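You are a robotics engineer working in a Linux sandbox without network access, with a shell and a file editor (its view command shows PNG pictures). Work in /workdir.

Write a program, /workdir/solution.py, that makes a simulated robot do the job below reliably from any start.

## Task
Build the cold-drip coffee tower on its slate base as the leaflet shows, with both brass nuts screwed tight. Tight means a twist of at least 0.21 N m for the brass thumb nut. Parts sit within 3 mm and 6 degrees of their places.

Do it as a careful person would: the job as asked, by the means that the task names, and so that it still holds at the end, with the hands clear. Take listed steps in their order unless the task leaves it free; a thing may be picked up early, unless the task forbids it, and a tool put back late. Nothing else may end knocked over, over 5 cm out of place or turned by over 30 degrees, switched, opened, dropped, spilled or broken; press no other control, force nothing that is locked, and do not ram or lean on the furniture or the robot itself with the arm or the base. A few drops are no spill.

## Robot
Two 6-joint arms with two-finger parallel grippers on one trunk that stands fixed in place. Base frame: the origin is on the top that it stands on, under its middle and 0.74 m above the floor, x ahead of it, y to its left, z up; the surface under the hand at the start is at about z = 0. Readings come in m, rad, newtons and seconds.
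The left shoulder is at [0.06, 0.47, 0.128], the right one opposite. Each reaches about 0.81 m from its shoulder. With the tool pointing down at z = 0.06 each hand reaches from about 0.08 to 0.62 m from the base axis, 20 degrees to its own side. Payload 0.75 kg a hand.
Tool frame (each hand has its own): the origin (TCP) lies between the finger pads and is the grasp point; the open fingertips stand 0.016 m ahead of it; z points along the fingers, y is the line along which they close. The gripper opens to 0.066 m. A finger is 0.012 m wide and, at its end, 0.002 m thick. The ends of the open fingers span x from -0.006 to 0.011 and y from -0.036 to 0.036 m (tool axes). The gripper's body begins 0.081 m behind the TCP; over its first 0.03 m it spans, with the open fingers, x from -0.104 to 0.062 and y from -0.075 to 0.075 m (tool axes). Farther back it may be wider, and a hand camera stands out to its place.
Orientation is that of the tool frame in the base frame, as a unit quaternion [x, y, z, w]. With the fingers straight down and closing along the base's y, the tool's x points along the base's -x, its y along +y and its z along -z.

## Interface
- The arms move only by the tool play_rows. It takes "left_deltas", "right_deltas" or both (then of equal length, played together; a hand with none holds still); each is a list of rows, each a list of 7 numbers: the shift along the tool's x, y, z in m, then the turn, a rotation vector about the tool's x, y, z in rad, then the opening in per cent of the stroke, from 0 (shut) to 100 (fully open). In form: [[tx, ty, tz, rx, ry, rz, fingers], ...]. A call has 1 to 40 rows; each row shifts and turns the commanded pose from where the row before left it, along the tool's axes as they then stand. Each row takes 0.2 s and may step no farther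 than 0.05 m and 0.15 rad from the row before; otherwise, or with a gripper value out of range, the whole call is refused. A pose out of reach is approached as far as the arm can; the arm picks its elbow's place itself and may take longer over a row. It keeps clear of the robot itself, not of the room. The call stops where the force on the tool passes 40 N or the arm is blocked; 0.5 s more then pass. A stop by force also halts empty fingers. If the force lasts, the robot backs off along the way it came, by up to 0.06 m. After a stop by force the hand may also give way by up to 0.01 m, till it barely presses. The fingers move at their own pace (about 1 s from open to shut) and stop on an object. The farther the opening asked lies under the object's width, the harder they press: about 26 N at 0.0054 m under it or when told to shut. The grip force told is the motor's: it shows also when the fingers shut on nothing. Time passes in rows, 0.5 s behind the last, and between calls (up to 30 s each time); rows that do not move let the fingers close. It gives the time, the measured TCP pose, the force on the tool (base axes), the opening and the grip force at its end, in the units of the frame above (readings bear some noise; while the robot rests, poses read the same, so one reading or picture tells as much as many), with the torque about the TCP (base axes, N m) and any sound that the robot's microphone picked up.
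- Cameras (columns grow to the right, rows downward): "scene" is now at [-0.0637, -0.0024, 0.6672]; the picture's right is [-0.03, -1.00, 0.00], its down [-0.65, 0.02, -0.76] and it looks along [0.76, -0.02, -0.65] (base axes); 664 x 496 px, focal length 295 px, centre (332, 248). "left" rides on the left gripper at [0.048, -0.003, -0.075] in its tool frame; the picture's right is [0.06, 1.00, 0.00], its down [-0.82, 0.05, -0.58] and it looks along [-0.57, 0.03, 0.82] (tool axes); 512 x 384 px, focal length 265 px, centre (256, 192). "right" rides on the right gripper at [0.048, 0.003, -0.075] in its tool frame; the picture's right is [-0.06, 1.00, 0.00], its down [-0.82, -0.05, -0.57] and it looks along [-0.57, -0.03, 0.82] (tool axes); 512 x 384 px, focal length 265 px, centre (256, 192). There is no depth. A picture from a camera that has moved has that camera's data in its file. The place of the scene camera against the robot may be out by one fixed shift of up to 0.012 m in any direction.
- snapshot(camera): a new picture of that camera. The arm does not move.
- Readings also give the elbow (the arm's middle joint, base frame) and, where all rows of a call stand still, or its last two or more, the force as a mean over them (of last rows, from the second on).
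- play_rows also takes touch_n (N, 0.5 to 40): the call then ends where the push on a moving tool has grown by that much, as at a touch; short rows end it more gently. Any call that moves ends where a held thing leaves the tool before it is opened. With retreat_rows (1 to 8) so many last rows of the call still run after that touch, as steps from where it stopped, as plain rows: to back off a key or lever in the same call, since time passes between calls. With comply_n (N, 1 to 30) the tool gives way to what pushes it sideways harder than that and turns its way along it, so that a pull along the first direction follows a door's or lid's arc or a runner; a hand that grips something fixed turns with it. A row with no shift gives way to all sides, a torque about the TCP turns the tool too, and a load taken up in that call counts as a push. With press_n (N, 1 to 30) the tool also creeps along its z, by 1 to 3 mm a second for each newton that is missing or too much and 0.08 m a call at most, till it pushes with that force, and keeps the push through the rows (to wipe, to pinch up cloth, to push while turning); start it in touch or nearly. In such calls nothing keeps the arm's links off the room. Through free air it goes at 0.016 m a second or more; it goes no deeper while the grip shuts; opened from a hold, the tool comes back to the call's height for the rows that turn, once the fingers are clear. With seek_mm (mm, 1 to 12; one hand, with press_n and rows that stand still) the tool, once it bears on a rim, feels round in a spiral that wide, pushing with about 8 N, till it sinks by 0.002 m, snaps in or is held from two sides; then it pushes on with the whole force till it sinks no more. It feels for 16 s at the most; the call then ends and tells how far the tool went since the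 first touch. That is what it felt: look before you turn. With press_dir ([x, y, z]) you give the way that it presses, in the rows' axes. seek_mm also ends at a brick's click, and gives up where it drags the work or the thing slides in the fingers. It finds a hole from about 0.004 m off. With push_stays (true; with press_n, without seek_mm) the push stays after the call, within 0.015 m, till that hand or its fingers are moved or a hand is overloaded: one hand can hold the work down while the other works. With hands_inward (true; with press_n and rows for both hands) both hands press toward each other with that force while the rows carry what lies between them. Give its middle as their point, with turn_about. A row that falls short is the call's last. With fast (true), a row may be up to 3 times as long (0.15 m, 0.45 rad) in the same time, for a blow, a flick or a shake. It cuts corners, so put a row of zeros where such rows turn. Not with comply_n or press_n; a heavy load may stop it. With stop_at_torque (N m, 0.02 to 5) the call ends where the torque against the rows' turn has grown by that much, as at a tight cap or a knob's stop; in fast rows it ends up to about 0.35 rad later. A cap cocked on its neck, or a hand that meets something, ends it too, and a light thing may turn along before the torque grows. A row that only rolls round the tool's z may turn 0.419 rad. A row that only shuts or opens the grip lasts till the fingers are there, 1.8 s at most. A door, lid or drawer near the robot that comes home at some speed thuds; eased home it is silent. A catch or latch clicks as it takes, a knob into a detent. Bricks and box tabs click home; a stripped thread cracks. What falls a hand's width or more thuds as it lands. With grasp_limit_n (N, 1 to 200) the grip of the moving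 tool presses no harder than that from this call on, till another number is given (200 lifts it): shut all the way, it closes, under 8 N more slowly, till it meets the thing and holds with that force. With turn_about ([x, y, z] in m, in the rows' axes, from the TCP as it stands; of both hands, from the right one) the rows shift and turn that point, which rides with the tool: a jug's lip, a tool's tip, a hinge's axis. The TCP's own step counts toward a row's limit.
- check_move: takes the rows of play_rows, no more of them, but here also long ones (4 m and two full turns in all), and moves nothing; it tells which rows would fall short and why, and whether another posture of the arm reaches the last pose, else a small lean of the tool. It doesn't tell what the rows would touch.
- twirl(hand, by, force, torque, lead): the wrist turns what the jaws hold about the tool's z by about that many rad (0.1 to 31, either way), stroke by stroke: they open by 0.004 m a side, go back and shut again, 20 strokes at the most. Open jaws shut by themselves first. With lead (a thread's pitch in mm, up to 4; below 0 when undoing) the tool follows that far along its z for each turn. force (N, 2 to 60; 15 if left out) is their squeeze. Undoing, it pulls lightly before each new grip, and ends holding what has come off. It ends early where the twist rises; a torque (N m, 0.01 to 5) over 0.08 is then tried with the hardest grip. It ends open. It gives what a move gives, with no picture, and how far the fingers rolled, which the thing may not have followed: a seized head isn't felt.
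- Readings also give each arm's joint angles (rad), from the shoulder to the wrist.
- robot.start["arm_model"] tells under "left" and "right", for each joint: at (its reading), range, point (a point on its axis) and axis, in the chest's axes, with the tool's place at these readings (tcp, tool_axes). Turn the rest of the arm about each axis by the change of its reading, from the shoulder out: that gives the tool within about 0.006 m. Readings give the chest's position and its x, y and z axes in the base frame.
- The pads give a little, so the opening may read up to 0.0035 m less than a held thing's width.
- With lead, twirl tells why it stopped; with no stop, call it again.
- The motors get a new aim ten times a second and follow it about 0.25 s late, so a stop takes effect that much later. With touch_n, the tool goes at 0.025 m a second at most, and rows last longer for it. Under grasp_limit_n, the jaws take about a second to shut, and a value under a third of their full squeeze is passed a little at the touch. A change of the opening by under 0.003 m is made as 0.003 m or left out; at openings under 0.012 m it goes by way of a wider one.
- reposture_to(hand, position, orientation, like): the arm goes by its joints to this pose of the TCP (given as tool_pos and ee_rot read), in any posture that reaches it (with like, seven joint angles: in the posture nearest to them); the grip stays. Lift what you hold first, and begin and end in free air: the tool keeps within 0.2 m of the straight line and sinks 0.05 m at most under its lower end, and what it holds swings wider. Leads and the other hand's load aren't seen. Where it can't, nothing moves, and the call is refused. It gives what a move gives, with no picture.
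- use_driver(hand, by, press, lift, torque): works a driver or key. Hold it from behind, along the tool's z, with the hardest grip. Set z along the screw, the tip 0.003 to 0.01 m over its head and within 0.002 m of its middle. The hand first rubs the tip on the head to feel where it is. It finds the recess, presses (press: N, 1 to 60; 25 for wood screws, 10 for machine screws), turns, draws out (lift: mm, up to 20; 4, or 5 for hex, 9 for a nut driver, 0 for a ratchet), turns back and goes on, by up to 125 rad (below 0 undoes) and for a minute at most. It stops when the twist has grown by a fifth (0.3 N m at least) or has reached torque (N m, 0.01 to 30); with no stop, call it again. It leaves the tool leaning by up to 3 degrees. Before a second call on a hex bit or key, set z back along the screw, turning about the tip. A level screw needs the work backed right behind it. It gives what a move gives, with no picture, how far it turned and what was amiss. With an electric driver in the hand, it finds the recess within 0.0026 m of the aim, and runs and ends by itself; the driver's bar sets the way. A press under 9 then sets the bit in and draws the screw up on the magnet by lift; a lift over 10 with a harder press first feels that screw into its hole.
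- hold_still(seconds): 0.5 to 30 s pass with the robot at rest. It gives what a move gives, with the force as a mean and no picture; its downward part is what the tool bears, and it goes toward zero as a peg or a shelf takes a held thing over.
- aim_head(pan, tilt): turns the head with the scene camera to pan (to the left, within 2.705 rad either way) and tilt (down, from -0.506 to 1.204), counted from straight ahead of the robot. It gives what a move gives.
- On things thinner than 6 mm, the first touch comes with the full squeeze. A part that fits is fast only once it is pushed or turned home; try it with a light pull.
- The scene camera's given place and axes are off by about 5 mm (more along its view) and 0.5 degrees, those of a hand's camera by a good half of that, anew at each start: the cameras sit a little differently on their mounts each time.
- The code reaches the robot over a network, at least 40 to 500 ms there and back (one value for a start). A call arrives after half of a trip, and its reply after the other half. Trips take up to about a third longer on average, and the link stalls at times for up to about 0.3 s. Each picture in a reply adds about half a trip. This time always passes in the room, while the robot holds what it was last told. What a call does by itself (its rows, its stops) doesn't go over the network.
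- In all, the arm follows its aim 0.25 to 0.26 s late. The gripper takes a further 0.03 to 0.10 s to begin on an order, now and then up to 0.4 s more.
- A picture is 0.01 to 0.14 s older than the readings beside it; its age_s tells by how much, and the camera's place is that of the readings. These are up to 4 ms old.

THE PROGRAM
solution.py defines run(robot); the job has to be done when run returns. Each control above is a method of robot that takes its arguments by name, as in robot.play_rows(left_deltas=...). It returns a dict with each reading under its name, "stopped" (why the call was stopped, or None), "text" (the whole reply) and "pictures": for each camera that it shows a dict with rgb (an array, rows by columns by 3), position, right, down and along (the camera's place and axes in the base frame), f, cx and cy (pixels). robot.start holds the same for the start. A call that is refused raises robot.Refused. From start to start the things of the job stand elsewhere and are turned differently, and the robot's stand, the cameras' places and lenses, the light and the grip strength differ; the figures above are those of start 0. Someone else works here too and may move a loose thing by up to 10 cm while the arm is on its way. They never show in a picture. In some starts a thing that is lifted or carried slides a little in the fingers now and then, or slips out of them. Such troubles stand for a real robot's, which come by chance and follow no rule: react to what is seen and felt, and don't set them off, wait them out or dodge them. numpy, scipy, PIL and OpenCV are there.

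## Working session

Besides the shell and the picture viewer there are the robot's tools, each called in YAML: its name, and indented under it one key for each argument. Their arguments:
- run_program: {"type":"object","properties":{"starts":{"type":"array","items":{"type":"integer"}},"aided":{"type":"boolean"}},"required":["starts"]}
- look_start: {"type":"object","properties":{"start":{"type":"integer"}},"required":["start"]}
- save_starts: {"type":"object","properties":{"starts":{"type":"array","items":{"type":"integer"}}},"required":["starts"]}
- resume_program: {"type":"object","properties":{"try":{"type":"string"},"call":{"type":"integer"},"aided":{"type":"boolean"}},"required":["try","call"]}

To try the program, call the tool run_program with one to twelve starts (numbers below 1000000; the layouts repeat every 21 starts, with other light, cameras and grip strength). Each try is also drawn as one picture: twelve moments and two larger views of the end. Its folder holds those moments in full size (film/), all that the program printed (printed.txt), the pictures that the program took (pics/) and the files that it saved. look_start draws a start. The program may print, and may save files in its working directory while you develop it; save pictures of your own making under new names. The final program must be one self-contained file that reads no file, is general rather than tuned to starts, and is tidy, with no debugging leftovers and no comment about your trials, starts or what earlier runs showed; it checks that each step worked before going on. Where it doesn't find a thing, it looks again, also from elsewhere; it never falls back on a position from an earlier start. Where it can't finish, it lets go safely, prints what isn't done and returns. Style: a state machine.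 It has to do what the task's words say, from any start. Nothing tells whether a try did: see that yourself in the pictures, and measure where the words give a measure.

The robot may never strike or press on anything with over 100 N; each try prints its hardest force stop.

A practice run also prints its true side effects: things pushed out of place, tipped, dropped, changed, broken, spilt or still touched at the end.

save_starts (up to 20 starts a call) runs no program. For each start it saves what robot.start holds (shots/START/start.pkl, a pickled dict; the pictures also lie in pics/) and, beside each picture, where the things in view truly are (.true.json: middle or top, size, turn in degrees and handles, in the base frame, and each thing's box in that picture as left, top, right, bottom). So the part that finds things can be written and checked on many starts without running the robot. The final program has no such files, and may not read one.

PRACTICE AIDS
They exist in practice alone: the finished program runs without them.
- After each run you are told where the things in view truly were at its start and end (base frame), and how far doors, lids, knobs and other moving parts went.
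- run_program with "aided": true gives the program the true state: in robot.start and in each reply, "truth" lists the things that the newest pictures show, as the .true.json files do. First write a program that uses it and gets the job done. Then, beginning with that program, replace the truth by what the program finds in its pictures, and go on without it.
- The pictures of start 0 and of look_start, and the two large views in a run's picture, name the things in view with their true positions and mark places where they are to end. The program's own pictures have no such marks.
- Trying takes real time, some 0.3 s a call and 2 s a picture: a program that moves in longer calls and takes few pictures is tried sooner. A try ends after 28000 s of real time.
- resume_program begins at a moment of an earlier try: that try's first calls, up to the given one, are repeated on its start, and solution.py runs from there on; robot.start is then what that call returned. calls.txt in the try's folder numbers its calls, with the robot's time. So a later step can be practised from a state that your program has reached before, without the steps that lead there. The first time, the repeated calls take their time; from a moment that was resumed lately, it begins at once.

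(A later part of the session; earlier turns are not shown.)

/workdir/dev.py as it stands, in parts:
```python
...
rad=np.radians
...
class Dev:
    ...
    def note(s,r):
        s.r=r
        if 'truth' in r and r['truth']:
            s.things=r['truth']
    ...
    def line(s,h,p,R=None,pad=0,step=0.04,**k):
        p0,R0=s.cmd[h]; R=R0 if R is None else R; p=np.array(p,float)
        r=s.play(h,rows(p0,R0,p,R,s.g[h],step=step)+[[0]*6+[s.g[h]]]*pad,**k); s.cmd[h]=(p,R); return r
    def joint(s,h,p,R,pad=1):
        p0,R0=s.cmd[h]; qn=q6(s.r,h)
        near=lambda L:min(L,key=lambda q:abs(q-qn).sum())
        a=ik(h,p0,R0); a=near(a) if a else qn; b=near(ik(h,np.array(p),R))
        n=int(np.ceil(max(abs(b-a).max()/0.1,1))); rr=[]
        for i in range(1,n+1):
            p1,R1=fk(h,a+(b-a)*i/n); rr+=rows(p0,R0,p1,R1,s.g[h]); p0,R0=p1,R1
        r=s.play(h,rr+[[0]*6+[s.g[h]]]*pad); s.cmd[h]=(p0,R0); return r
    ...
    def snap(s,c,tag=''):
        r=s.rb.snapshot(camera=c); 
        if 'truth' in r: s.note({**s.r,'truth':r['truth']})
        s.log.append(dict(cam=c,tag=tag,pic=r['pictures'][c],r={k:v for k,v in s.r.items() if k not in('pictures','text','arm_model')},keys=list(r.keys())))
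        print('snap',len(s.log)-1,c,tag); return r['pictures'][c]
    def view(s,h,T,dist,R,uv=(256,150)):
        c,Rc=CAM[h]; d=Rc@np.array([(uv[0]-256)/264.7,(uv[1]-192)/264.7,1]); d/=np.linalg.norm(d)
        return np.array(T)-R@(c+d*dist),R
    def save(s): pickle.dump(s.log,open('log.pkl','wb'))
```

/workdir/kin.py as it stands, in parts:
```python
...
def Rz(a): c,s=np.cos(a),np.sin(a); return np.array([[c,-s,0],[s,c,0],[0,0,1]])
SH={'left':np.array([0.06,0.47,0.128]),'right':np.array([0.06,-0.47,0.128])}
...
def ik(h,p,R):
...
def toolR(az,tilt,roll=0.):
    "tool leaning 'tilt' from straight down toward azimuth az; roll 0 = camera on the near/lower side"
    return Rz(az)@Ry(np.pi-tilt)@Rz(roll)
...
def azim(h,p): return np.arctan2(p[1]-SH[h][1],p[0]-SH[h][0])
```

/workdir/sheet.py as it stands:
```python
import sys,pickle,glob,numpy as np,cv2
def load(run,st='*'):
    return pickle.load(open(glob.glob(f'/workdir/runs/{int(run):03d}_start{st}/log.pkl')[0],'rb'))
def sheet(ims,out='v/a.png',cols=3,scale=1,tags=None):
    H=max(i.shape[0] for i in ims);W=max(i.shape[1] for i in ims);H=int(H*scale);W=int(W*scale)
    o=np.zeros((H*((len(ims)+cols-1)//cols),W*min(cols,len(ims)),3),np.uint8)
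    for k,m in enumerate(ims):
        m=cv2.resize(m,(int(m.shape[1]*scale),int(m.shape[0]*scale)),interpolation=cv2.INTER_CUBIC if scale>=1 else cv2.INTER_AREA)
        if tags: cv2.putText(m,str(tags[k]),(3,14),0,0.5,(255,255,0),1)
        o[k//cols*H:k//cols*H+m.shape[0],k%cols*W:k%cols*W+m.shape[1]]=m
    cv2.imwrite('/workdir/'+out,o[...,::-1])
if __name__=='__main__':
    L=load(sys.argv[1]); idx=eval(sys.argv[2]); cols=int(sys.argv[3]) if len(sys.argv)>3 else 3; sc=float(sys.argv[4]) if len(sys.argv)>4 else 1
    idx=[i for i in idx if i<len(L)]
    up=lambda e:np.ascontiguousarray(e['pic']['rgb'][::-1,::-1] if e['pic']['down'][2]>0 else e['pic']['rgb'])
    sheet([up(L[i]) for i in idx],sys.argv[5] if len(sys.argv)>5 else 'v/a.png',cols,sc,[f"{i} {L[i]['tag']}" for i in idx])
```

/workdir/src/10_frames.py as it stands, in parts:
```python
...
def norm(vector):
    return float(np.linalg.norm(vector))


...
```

View /workdir/v/a.png

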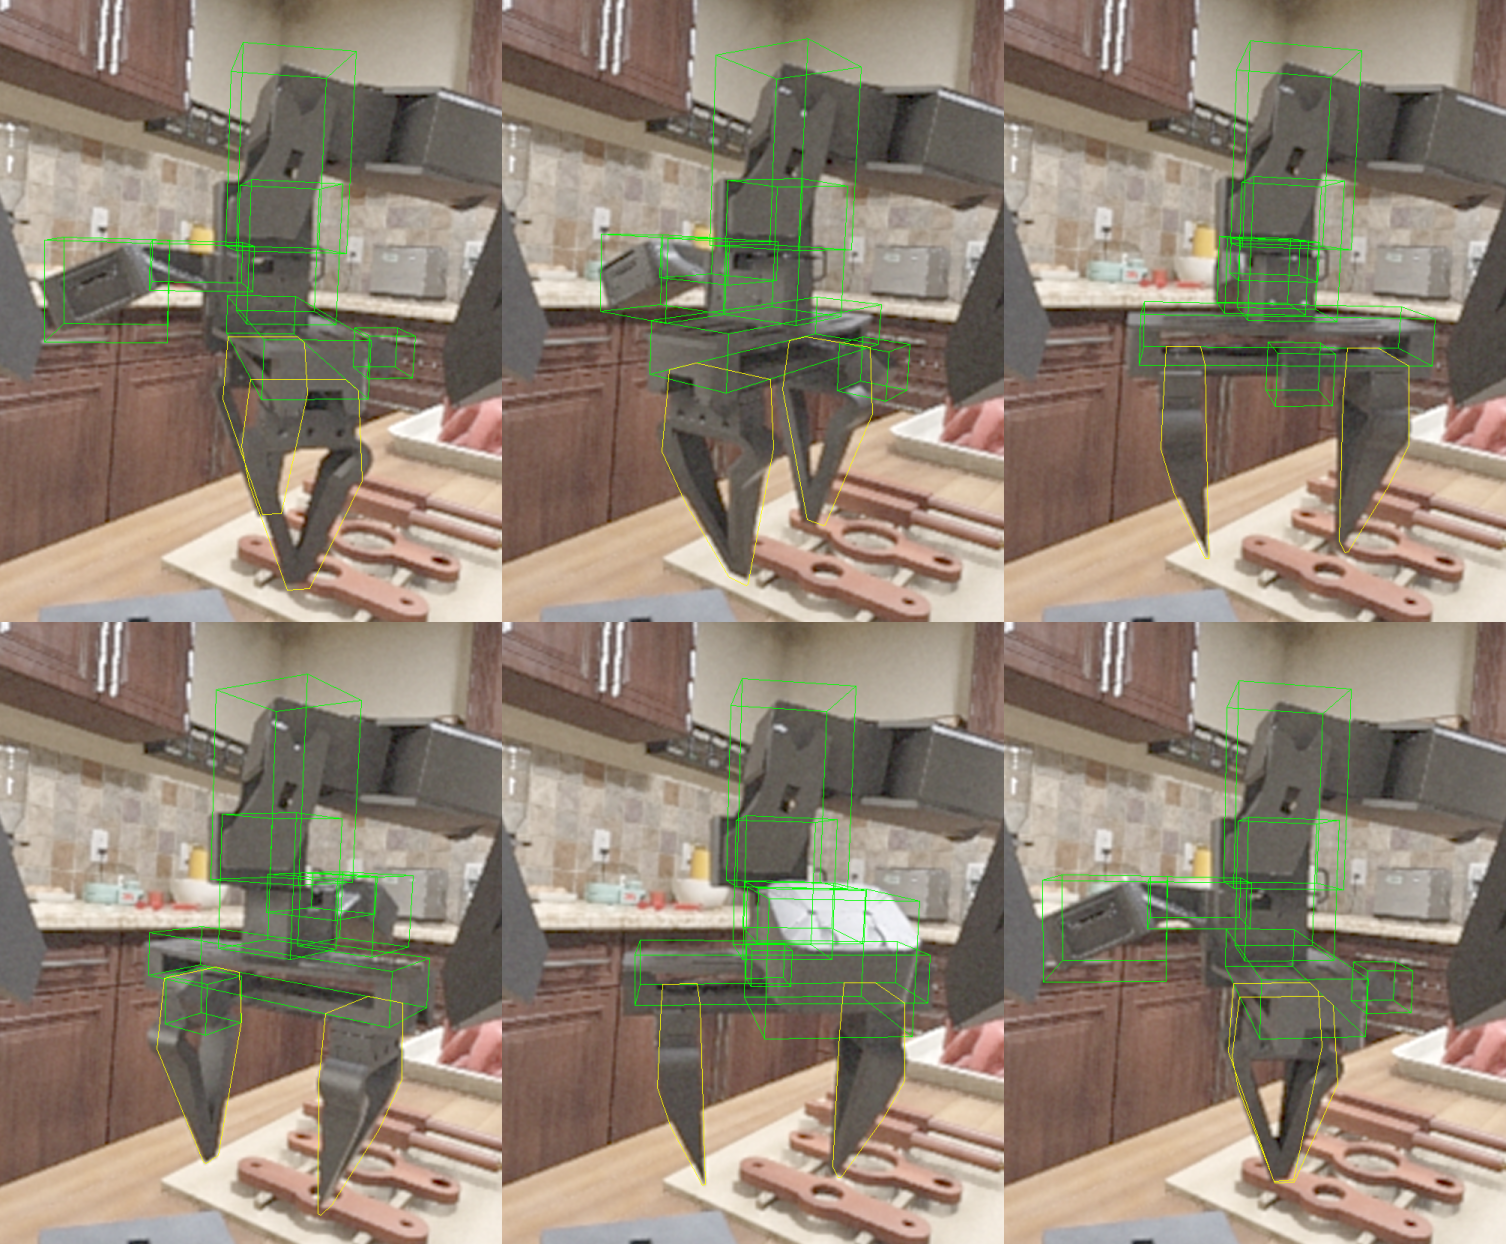

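```bash
cd /workdir
cat > solution.py <<'E'
import sys; sys.path.insert(0,'/workdir')
from dev import *
def pts():
    B=[((-25,-72,-100),(25,72,-71)),((-24,-24,-215),(24,24,-100)),((-104,-23,-132),(-56,23,-92)),((38,-13,-92),(62,13,-72)),((-25,38,-71),(25,57,-35)),((-25,-57,-71),(25,-38,-35)),((-10,33,-35),(12,45,16)),((-10,-45,-35),(12,-33,16))]
    return np.vstack([np.stack(np.meshgrid(*[np.linspace(a,b,int((b-a)/14)+2) for a,b in zip(lo,hi)]),-1).reshape(-1,3) for lo,hi in B])/1000
HP=pts()
ROUND=('carafe','funnel','beaker','sieve','spreader','dripper','globe','stopper','nut')
def run(robot):
    d=Dev(robot); TH={}
    def snap(c,tag):
        d.snap(c,tag)
        for t in d.things:
            k=[k for k in TH if k[0]==t['name'] and np.linalg.norm(np.array(k[1])-t['centre'])<0.01]
            if not k: TH[(t['name'],tuple(t['centre']))]=t
        d.log[-1]['truth']=d.things
    def polar(h,az,r,z,lean,roll):
        d.joint(h,SH[h]*[1,1,0]+[r*np.cos(rad(az)),r*np.sin(rad(az)),z],toolR(rad(az),rad(lean),rad(roll)))
    def clear(p,R):
        P=HP@R.T+p; c=P[:,2].min()-0.008
        for t in TH.values():
            if any(n in t['name'] for n in ROUND):
                c=min(c,np.maximum(np.hypot(*(P[:,:2]-t['centre'][:2]).T)-max(t['size'])/2,P[:,2]-t['foot_top_z'][1]).min())
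            else:
                Q=np.abs((P-t['centre'])@Rz(rad(t['yaw'])))-np.array(t['size'])/2
                c=min(c,Q.max(1).min())
        return c
    def ok(h,p,R):
        s=ik(h,p,R); return s and abs(s[0][3])<1.7 and s[0][2]>0.45 and 0.25<s[0][4]<2.1 and clear(p,R)>0.02
    try:
        for h in SH:
            p,R=d.cmd[h]; d.line(h,[p[0],p[1],0.3],R)
        polar('left',45,.3,.32,0,0); polar('right',-45,.3,.32,0,0)
        d.note(robot.aim_head(pan=0.12,tilt=0.85)); snap('scene','scene'); snap('left','park'); snap('right','park')
        for v in ((18,.30,.32,-5,0),(42,.38,.31,0,0),(35,.48,.29,40,-170)): polar('right',*v); snap('right','survey')
        polar('right',-20,.4,.32,30,-170)
        for v in ((-15,.34,.32,35,170),(-25,.5,.29,40,170),(-50,.52,.29,50,170),(-42,.34,.32,-5,0),(-12,.30,.32,-5,0)): polar('left',*v); snap('left','survey')
        h='left'; b=[t for t in TH.values() if 'glassware' in t['name']]
        for t in list(TH.values()):
            n=[n for n in ROUND if n in t['name']]
            if not n or not (t['foot_top_z'][0]<0.004 or t['tilt']>3): continue
            T=np.array(t['centre']); az=azim(h,T)
            for tag,opts in (('high',[(a,l,0.16,110) for l in (15,0,30,45) for a in (0,30,-30)]),
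                             ('low',[(a,l,0.14,v) for l,v in ((50,140),(45,130),(35,120)) for a in (0,25,-25,50,-50,75,-75)])):
                for a,l,dist,v in opts:
                    p,R=d.view(h,T,dist,toolR(az+rad(a),rad(l)),(256,v)); top=np.r_[p[:2],0.19]
                    if ok(h,p,R) and ok(h,top,R):
                        d.joint(h,top,R,pad=0); d.line(h,p,R,pad=1); snap(h,n[0]+' '+tag); d.line(h,top,R); break
    finally:
        d.save(); pickle.dump((robot.start,list(TH.values())),open('start.pkl','wb'))
E
python3 -c "
import json
for t in json.load(open('shots/0/pics/000_scene.true.json'))['things']: print(t)"
```

```text
{'name': 'slate tower base', 'centre': [0.469, -0.029, 0.013], 'size': [0.19, 0.12, 0.027], 'yaw': 146.0, 'tilt': 0, 'foot_top_z': [0.0, 0.027], 'box': [302, 271, 375, 338]}
{'name': 'cherry post', 'centre': [0.479, -0.411, 0.026], 'size': [0.02, 0.02, 0.222], 'yaw': 93.0, 'tilt': 90, 'foot_top_z': [0.016, 0.036], 'box': [458, 263, 497, 326]}
{'name': 'cherry post', 'centre': [0.477, -0.361, 0.026], 'size': [0.02, 0.02, 0.222], 'yaw': 93.0, 'tilt': 90, 'foot_top_z': [0.016, 0.036], 'box': [443, 264, 478, 328]}
{'name': 'wide tower shelf', 'centre': [0.48, -0.291, 0.021], 'size': [0.162, 0.066, 0.01], 'yaw': -177.0, 'tilt': 0, 'foot_top_z': [0.016, 0.026], 'box': [420, 272, 449, 319]}
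{'name': 'narrow tower shelf', 'centre': [0.475, -0.211, 0.021], 'size': [0.162, 0.046, 0.01], 'yaw': -177.0, 'tilt': 0, 'foot_top_z': [0.016, 0.026], 'box': [397, 284, 419, 321]}
{'name': 'amber glass carafe', 'centre': [0.41, 0.149, 0.04], 'size': [0.056, 0.056, 0.063], 'yaw': 92.0, 'tilt': 0, 'foot_top_z': [0.008, 0.071], 'box': [260, 298, 284, 328]}
{'name': 'china funnel', 'centre': [0.5, 0.151, 0.024], 'size': [0.052, 0.052, 0.03], 'yaw': 92.0, 'tilt': 0, 'foot_top_z': [0.009, 0.039], 'box': [266, 280, 285, 296]}
{'name': 'glass brewing beaker', 'centre': [0.407, 0.247, 0.032], 'size': [0.058, 0.058, 0.046], 'yaw': 92.0, 'tilt': 0, 'foot_top_z': [0.009, 0.055], 'box': [220, 301, 245, 322]}
{'name': 'steel coffee sieve', 'centre': [0.497, 0.249, 0.029], 'size': [0.05, 0.05, 0.04], 'yaw': 92.0, 'tilt': 0, 'foot_top_z': [0.009, 0.049], 'box': [230, 278, 249, 294]}
{'name': 'drip spreader', 'centre': [0.624, 0.136, 0.021], 'size': [0.044, 0.044, 0.025], 'yaw': 25.0, 'tilt': 1, 'foot_top_z': [0.007, 0.034], 'box': [279, 256, 293, 267]}
{'name': 'brass dripper', 'centre': [0.494, 0.347, 0.031], 'size': [0.036, 0.036, 0.044], 'yaw': 92.0, 'tilt': 0, 'foot_top_z': [0.009, 0.053], 'box': [196, 280, 212, 294]}
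{'name': 'blue water globe', 'centre': [0.384, 0.379, 0.042], 'size': [0.056, 0.056, 0.068], 'yaw': -147.0, 'tilt': 0, 'foot_top_z': [0.008, 0.076], 'box': [163, 306, 190, 333]}
{'name': 'cherry globe stopper', 'centre': [0.579, 0.35, 0.022], 'size': [0.044, 0.044, 0.025], 'yaw': 92.0, 'tilt': 0, 'foot_top_z': [0.009, 0.034]}
{'name': 'brass thumb nut', 'centre': [0.583, 0.222, 0.017], 'size': [0.028, 0.028, 0.018], 'yaw': 92.0, 'tilt': 0, 'foot_top_z': [0.008, 0.027]}
{'name': 'brass thumb nut', 'centre': [0.581, 0.282, 0.017], 'size': [0.028, 0.028, 0.018], 'yaw': 92.0, 'tilt': 0, 'foot_top_z': [0.008, 0.027], 'box': [232, 266, 242, 276]}
{'name': 'coffee tower leaflet', 'centre': [0.197, -0.036, 0.133], 'size': [0.42, 0.193, 0.265], 'yaw': 86.0, 'tilt': 0, 'foot_top_z': [0.0, 0.265], 'box': [206, 357, 509, 466]}
```

run_program:
  starts: [1,2,3,4]
  aided: true

```text
start 1: the program crashed; ended at 54 s after 25 calls; force stops 0; side effects: none; picture: runs/009_start1/film.png
truly, at the start (base frame, m): slate tower base middle [0.509, -0.001, 0.013], turned -63.0 degrees; cherry post middle [0.541, -0.436, 0.026], turned 104.0 degrees; cherry post middle [0.529, -0.387, 0.026], turned 104.0 degrees; wide tower shelf middle [0.519, -0.317, 0.021], turned -166.0 degrees; narrow tower shelf middle [0.499, -0.24, 0.021], turned -166.0 degrees; amber glass carafe middle [0.413, 0.163, 0.04], turned -106.0 degrees; china funnel middle [0.66, -0.005, 0.015], turned 147.0 degrees; glass brewing beaker middle [0.437, 0.266, 0.032], turned 92.0 degrees; steel coffee sieve middle [0.527, 0.269, 0.029], turned 92.0 degrees; drip spreader middle [0.616, 0.174, 0.022], turned 92.0 degrees; brass dripper middle [0.524, 0.367, 0.031], turned 92.0 degrees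; blue water globe middle [0.432, 0.39, 0.042], turned -73.0 degrees; cherry globe stopper middle [0.609, 0.37, 0.022], turned 92.0 degrees; brass thumb nut middle [0.613, 0.242, 0.017], turned 92.0 degrees; brass thumb nut middle [0.6, 0.292, 0.017], turned 55.0 degrees; coffee tower leaflet middle [0.217, -0.026, 0.133], turned 92.0 degrees
truly, at the end (base frame, m): slate tower base middle [0.509, -0.001, 0.013], turned -63.0 degrees; cherry post middle [0.541, -0.436, 0.026], turned 104.0 degrees; cherry post middle [0.529, -0.387, 0.026], turned 104.0 degrees; wide tower shelf middle [0.519, -0.317, 0.021], turned -166.0 degrees; narrow tower shelf middle [0.499, -0.24, 0.021], turned -166.0 degrees; amber glass carafe middle [0.413, 0.163, 0.04], turned -106.0 degrees; china funnel middle [0.66, -0.005, 0.015], turned 147.0 degrees; glass brewing beaker middle [0.437, 0.266, 0.032], turned 92.0 degrees; steel coffee sieve middle [0.527, 0.269, 0.029], turned 92.0 degrees; drip spreader middle [0.616, 0.174, 0.022], turned 92.0 degrees; brass dripper middle [0.524, 0.367, 0.031], turned 92.0 degrees; blue water globe middle [0.432, 0.39, 0.042], turned -73.0 degrees; cherry globe stopper middle [0.609, 0.37, 0.022], turned 92.0 degrees; brass thumb nut middle [0.613, 0.242, 0.017], turned 92.0 degrees; brass thumb nut middle [0.6, 0.292, 0.017], turned 55.0 degrees; small red t-shirt middle [0.529, -0.73, 0.039], its own corners (two of the hem, then the upper outer ends) [[0.574, -0.723, 0.007], [0.533, -0.718, 0.005], [0.48, -0.659, 0.005], [0.552, -0.831, 0.005]], the middle of its top edge [0.476, -0.746, 0.011], 20% lying open
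snap 0 scene scene
snap 1 left park
snap 2 right park
snap 3 right survey
snap 4 right survey
snap 5 right survey
snap 6 left survey
snap 7 left survey
snap 8 left survey
snap 9 left survey
snap 10 left survey
Traceback (most recent call last):
  File "solution.py", line 46, in run
    if ok(h,p,R) and ok(h,top,R):
       ~~^^^^^^^
  File "solution.py", line 28, in ok
    s=ik(h,p,R); return s and abs(s[0][3])<1.7 and s[0][2]>0.45 and 0.25<s[0][4]<2.1 and clear(p,R)>0.02
                                                                                         ~~~~~^^^^^
  File "solution.py", line 24, in clear
    Q=np.abs((P-t['centre'])@Rz(rad(t['yaw'])))-np.array(t['size'])/2
                                    ~^^^^^^^
KeyError: 'yaw'

start 2: the program crashed; ended at 59 s after 25 calls; force stops 0; side effects: none; picture: runs/009_start2/film.png
truly, at the start (base frame, m): slate tower base middle [0.443, -0.109, 0.013], turned 95.0 degrees; cherry post middle [0.402, -0.525, 0.026], turned 88.0 degrees; cherry post middle [0.403, -0.475, 0.026], turned 88.0 degrees; wide tower shelf middle [0.412, -0.405, 0.021], turned 178.0 degrees; narrow tower shelf middle [0.415, -0.325, 0.021], turned 178.0 degrees; amber glass carafe middle [0.361, 0.094, 0.036], turned -23.0 degrees; china funnel middle [0.513, 0.07, 0.024], turned 80.0 degrees; glass brewing beaker middle [0.32, 0.293, 0.023], turned -40.0 degrees; steel coffee sieve middle [0.53, 0.167, 0.029], turned 80.0 degrees; drip spreader middle [0.597, 0.055, 0.022], turned 80.0 degrees; brass dripper middle [0.555, 0.226, 0.03], turned -111.0 degrees; blue water globe middle [0.49, 0.29, 0.042], turned -101.0 degrees; cherry globe stopper middle [0.631, 0.248, 0.022], turned 80.0 degrees; brass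 thumb nut middle [0.576, 0.323, 0.014], turned 162.0 degrees; brass thumb nut middle [0.63, 0.192, 0.017], turned -107.0 degrees; coffee tower leaflet middle [0.157, -0.136, 0.133], turned 75.0 degrees
truly, at the end (base frame, m): slate tower base middle [0.443, -0.109, 0.013], turned 95.0 degrees; cherry post middle [0.402, -0.525, 0.026], turned 88.0 degrees; cherry post middle [0.403, -0.475, 0.026], turned 88.0 degrees; wide tower shelf middle [0.412, -0.405, 0.021], turned 178.0 degrees; narrow tower shelf middle [0.415, -0.325, 0.021], turned 178.0 degrees; amber glass carafe middle [0.361, 0.094, 0.036], turned -23.0 degrees; china funnel middle [0.513, 0.07, 0.024], turned 80.0 degrees; glass brewing beaker middle [0.32, 0.293, 0.023], turned -40.0 degrees; steel coffee sieve middle [0.53, 0.167, 0.029], turned 80.0 degrees; drip spreader middle [0.597, 0.055, 0.022], turned 80.0 degrees; brass dripper middle [0.555, 0.226, 0.03], turned -111.0 degrees; blue water globe middle [0.49, 0.29, 0.042], turned -101.0 degrees; cherry globe stopper middle [0.631, 0.248, 0.022], turned 80.0 degrees; brass thumb nut middle [0.576, 0.323, 0.014], turned 162.0 degrees; brass thumb nut middle [0.63, 0.192, 0.017], turned -107.0 degrees; small red t-shirt middle [0.326, -0.811, 0.039], its own corners (two of the hem, then the upper outer ends) [[0.372, -0.814, 0.007], [0.333, -0.8, 0.005], [0.293, -0.732, 0.005], [0.328, -0.915, 0.005]], the middle of its top edge [0.271, -0.816, 0.011], 20% lying open
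snap 0 scene scene
snap 1 left park
snap 2 right park
snap 3 right survey
snap 4 right survey
snap 5 right survey
snap 6 left survey
snap 7 left survey
snap 8 left survey
snap 9 left survey
snap 10 left survey
Traceback (most recent call last):
  File "solution.py", line 46, in run
    if ok(h,p,R) and ok(h,top,R):
       ~~^^^^^^^
  File "solution.py", line 28, in ok
    s=ik(h,p,R); return s and abs(s[0][3])<1.7 and s[0][2]>0.45 and 0.25<s[0][4]<2.1 and clear(p,R)>0.02
                                                                                         ~~~~~^^^^^
  File "solution.py", line 24, in clear
    Q=np.abs((P-t['centre'])@Rz(rad(t['yaw'])))-np.array(t['size'])/2
                                    ~^^^^^^^
KeyError: 'yaw'

start 3: the program crashed; ended at 55 s after 25 calls; force stops 0; side effects: none; picture: runs/009_start3/film.png
truly, at the start (base frame, m): slate tower base middle [0.587, 0.032, 0.013], turned -21.0 degrees; cherry post middle [0.611, -0.379, 0.026], turned 115.0 degrees; cherry post middle [0.59, -0.334, 0.026], turned 115.0 degrees; wide tower shelf middle [0.566, -0.268, 0.021], turned -155.0 degrees; narrow tower shelf middle [0.532, -0.196, 0.021], turned -155.0 degrees; amber glass carafe middle [0.428, 0.181, 0.04], turned 99.0 degrees; china funnel middle [0.517, 0.195, 0.024], turned 99.0 degrees; glass brewing beaker middle [0.412, 0.277, 0.032], turned 99.0 degrees; steel coffee sieve middle [0.374, 0.442, 0.02], turned -164.0 degrees; drip spreader middle [0.601, 0.209, 0.022], turned 99.0 degrees; brass dripper middle [0.485, 0.389, 0.031], turned 99.0 degrees; blue water globe middle [0.453, 0.329, 0.035], turned -131.0 degrees; cherry globe stopper middle [0.568, 0.403, 0.022], turned 99.0 degrees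; brass thumb nut middle [0.589, 0.276, 0.017], turned 99.0 degrees; brass thumb nut middle [0.586, 0.326, 0.017], turned -44.0 degrees; coffee tower leaflet middle [0.242, -0.061, 0.133], turned 99.0 degrees
truly, at the end (base frame, m): slate tower base middle [0.587, 0.032, 0.013], turned -21.0 degrees; cherry post middle [0.611, -0.379, 0.026], turned 115.0 degrees; cherry post middle [0.59, -0.334, 0.026], turned 115.0 degrees; wide tower shelf middle [0.566, -0.268, 0.021], turned -155.0 degrees; narrow tower shelf middle [0.532, -0.196, 0.021], turned -155.0 degrees; amber glass carafe middle [0.428, 0.181, 0.04], turned 99.0 degrees; china funnel middle [0.517, 0.195, 0.024], turned 99.0 degrees; glass brewing beaker middle [0.412, 0.277, 0.032], turned 99.0 degrees; steel coffee sieve middle [0.374, 0.442, 0.02], turned -164.0 degrees; drip spreader middle [0.601, 0.209, 0.022], turned 99.0 degrees; brass dripper middle [0.485, 0.389, 0.031], turned 99.0 degrees; blue water globe middle [0.453, 0.329, 0.035], turned -131.0 degrees; cherry globe stopper middle [0.568, 0.403, 0.022], turned 99.0 degrees; brass thumb nut middle [0.589, 0.276, 0.017], turned 99.0 degrees; brass thumb nut middle [0.586, 0.326, 0.017], turned -44.0 degrees; small red t-shirt middle [0.633, -0.698, 0.039], its own corners (two of the hem, then the upper outer ends) [[0.678, -0.685, 0.007], [0.636, -0.685, 0.005], [0.576, -0.634, 0.005], [0.67, -0.795, 0.005]], the middle of its top edge [0.583, -0.721, 0.011], 20% lying open
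  ! ['right hand out of reach, approached as far as the arm can: row 2 (row 2: joint 5 at its end (1 is at the shoulder); short by 0.019 m and 0.0 rad)']
snap 0 scene scene
snap 1 left park
snap 2 right park
snap 3 right survey
snap 4 right survey
snap 5 right survey
snap 6 left survey
snap 7 left survey
snap 8 left survey
snap 9 left survey
snap 10 left survey
Traceback (most recent call last):
  File "solution.py", line 46, in run
    if ok(h,p,R) and ok(h,top,R):
       ~~^^^^^^^
  File "solution.py", line 28, in ok
    s=ik(h,p,R); return s and abs(s[0][3])<1.7 and s[0][2]>0.45 and 0.25<s[0][4]<2.1 and clear(p,R)>0.02
                                                                                         ~~~~~^^^^^
  File "solution.py", line 24, in clear
    Q=np.abs((P-t['centre'])@Rz(rad(t['yaw'])))-np.array(t['size'])/2
                                    ~^^^^^^^
KeyError: 'yaw'

start 4: the program crashed; ended at 55 s after 25 calls; force stops 0; side effects: none; picture: runs/009_start4/film.png
truly, at the start (base frame, m): slate tower base middle [0.55, -0.033, 0.013], turned -114.0 degrees; cherry post middle [0.464, -0.417, 0.026], turned 86.0 degrees; cherry post middle [0.468, -0.367, 0.026], turned 86.0 degrees; wide tower shelf middle [0.48, -0.297, 0.021], turned 176.0 degrees; narrow tower shelf middle [0.486, -0.218, 0.021], turned 176.0 degrees; amber glass carafe middle [0.429, 0.153, 0.04], turned 88.0 degrees; china funnel middle [0.519, 0.151, 0.024], turned 88.0 degrees; glass brewing beaker middle [0.432, 0.251, 0.032], turned 88.0 degrees; steel coffee sieve middle [0.594, 0.425, 0.02], turned 78.0 degrees; drip spreader middle [0.604, 0.148, 0.022], turned 88.0 degrees; brass dripper middle [0.468, 0.319, 0.025], turned -68.0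 degrees; blue water globe middle [0.405, 0.339, 0.042], turned 126.0 degrees; cherry globe stopper middle [0.61, 0.344, 0.022], turned 88.0 degrees; brass thumb nut middle [0.606, 0.216, 0.017], turned 88.0 degrees; brass thumb nut middle [0.608, 0.276, 0.017], turned 88.0 degrees; coffee tower leaflet middle [0.2, 0.006, 0.133], turned 90.0 degrees
truly, at the end (base frame, m): slate tower base middle [0.55, -0.033, 0.013], turned -114.0 degrees; cherry post middle [0.464, -0.417, 0.026], turned 86.0 degrees; cherry post middle [0.468, -0.367, 0.026], turned 86.0 degrees; wide tower shelf middle [0.48, -0.297, 0.021], turned 176.0 degrees; narrow tower shelf middle [0.486, -0.218, 0.021], turned 176.0 degrees; amber glass carafe middle [0.429, 0.153, 0.04], turned 88.0 degrees; china funnel middle [0.519, 0.151, 0.024], turned 88.0 degrees; glass brewing beaker middle [0.432, 0.251, 0.032], turned 88.0 degrees; steel coffee sieve middle [0.594, 0.425, 0.02], turned 78.0 degrees; drip spreader middle [0.604, 0.148, 0.022], turned 88.0 degrees; brass dripper middle [0.468, 0.319, 0.025], turned -68.0 degrees; blue water globe middle [0.405, 0.339, 0.042], turned 126.0 degrees; cherry globe stopper middle [0.61, 0.344, 0.022], turned 88.0 degrees; brass thumb nut middle [0.606, 0.216, 0.017], turned 88.0 degrees; brass thumb nut middle [0.608, 0.276, 0.017], turned 88.0 degrees; small red t-shirt middle [0.46, -0.749, 0.039], its own corners (two of the hem, then the upper outer ends) [[0.506, -0.744, 0.007], [0.466, -0.736, 0.005], [0.416, -0.675, 0.005], [0.477, -0.851, 0.005]], the middle of its top edge [0.406, -0.761, 0.011], 20% lying open
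snap 0 scene scene
snap 1 left park
snap 2 right park
snap 3 right survey
snap 4 right survey
snap 5 right survey
snap 6 left survey
snap 7 left survey
snap 8 left survey
snap 9 left survey
snap 10 left survey
Traceback (most recent call last):
  File "solution.py", line 46, in run
    if ok(h,p,R) and ok(h,top,R):
       ~~^^^^^^^
  File "solution.py", line 28, in ok
    s=ik(h,p,R); return s and abs(s[0][3])<1.7 and s[0][2]>0.45 and 0.25<s[0][4]<2.1 and clear(p,R)>0.02
                                                                                         ~~~~~^^^^^
  File "solution.py", line 24, in clear
    Q=np.abs((P-t['centre'])@Rz(rad(t['yaw'])))-np.array(t['size'])/2
                                    ~^^^^^^^
KeyError: 'yaw'
```

```bash
cd /workdir && python3 -c "
from sheet import *
L=load(9,3)
up=lambda e:np.ascontiguousarray(e['pic']['rgb'][::-1,::-1] if e['pic']['down'][0]>0 else e['pic']['rgb'])
ims=[up(e) for e in L]; ims[0]=np.ascontiguousarray(ims[0][60:444,80:592])
sheet(ims,cols=4,scale=.9,tags=list(range(11)))"
```

```text
(no output)
```

View /workdir/v/a.png

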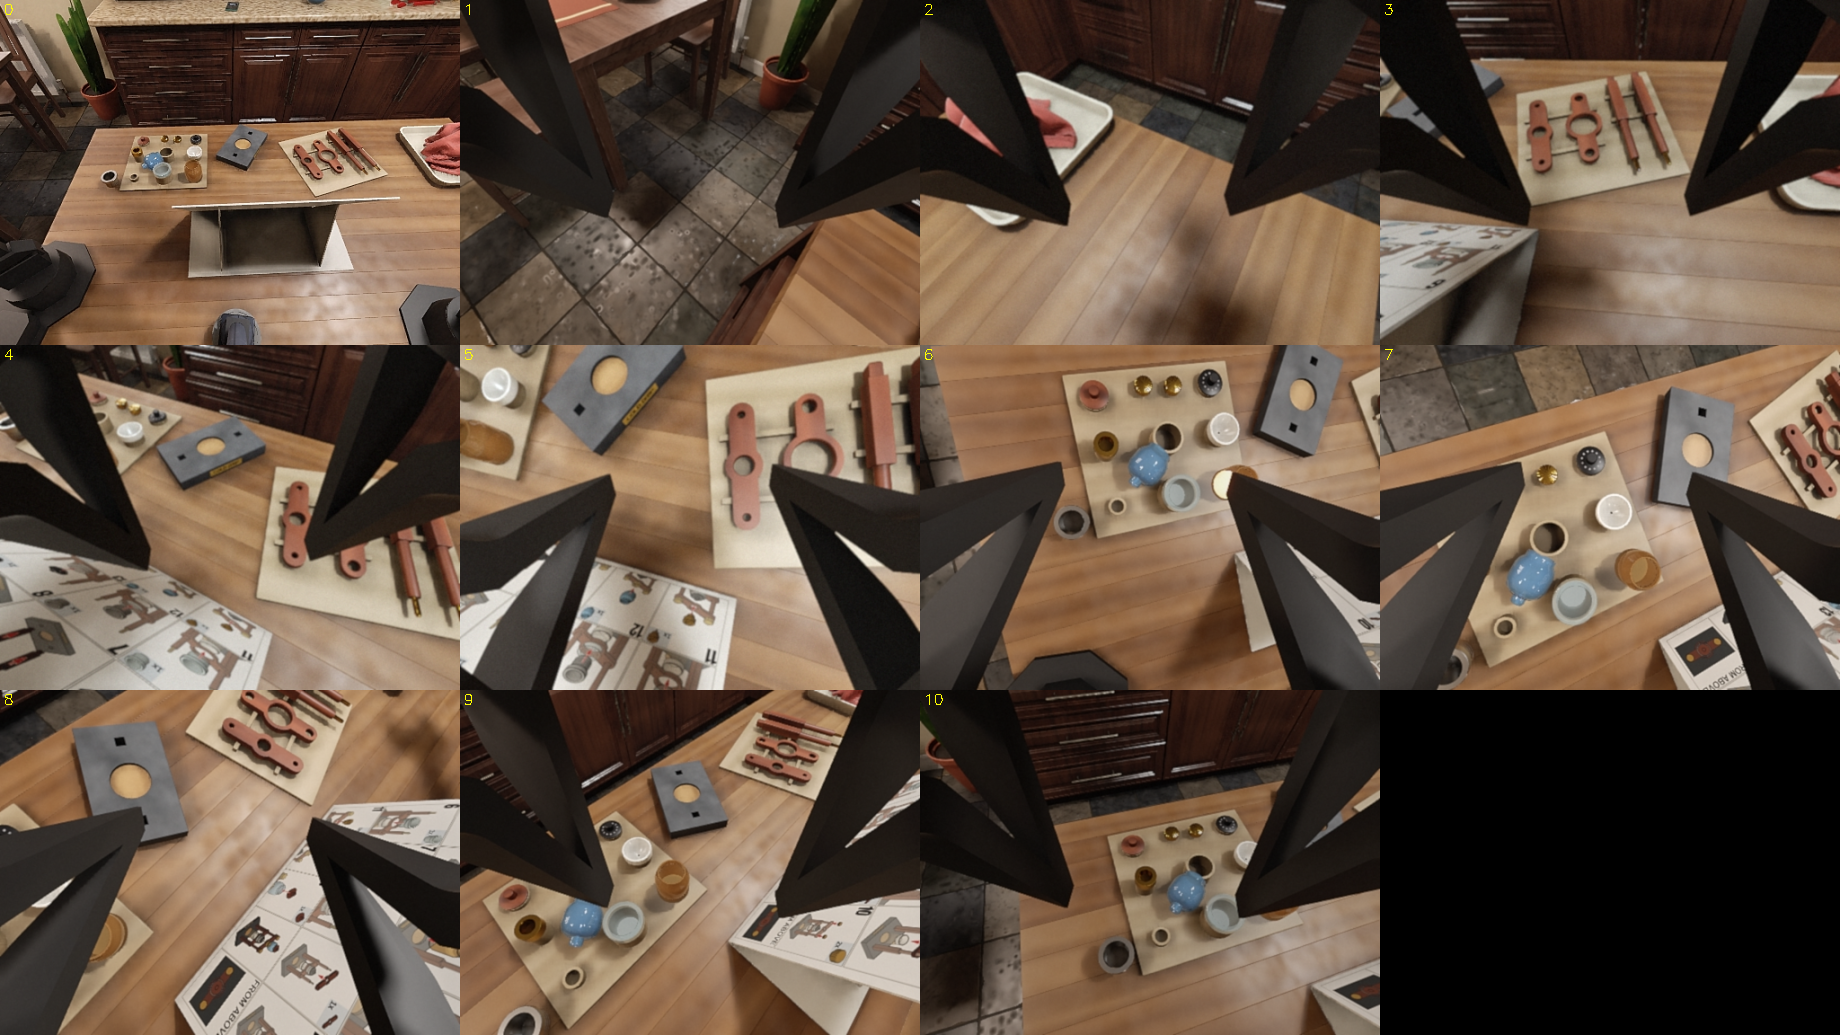

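```bash
cd /workdir && sed -i "s/            else:\n                Q/XX/; s/^            else:$/            elif 'yaw' in t:/" solution.py && sed -i "s/        print('snap',len(s.log)-1,c,tag); return/        return/" dev.py && sed -i "s/; snap('left','park'); snap('right','park')//" solution.py && grep -n "elif" solution.py; python3 -c "
import pickle
s,T=pickle.load(open('runs/009_start3/start.pkl','rb'))
print([t['name'] for t in T])"
```

```text
23:            elif 'yaw' in t:
['slate tower base', 'cherry post', 'cherry post', 'wide tower shelf', 'narrow tower shelf', 'amber glass carafe', 'china funnel', 'glass brewing beaker', 'steel coffee sieve', 'drip spreader', 'brass dripper', 'blue water globe', 'cherry globe stopper', 'brass thumb nut', 'brass thumb nut', 'small red t-shirt', 'tower frame board', 'coffee tower leaflet', 'tower glassware board']
```

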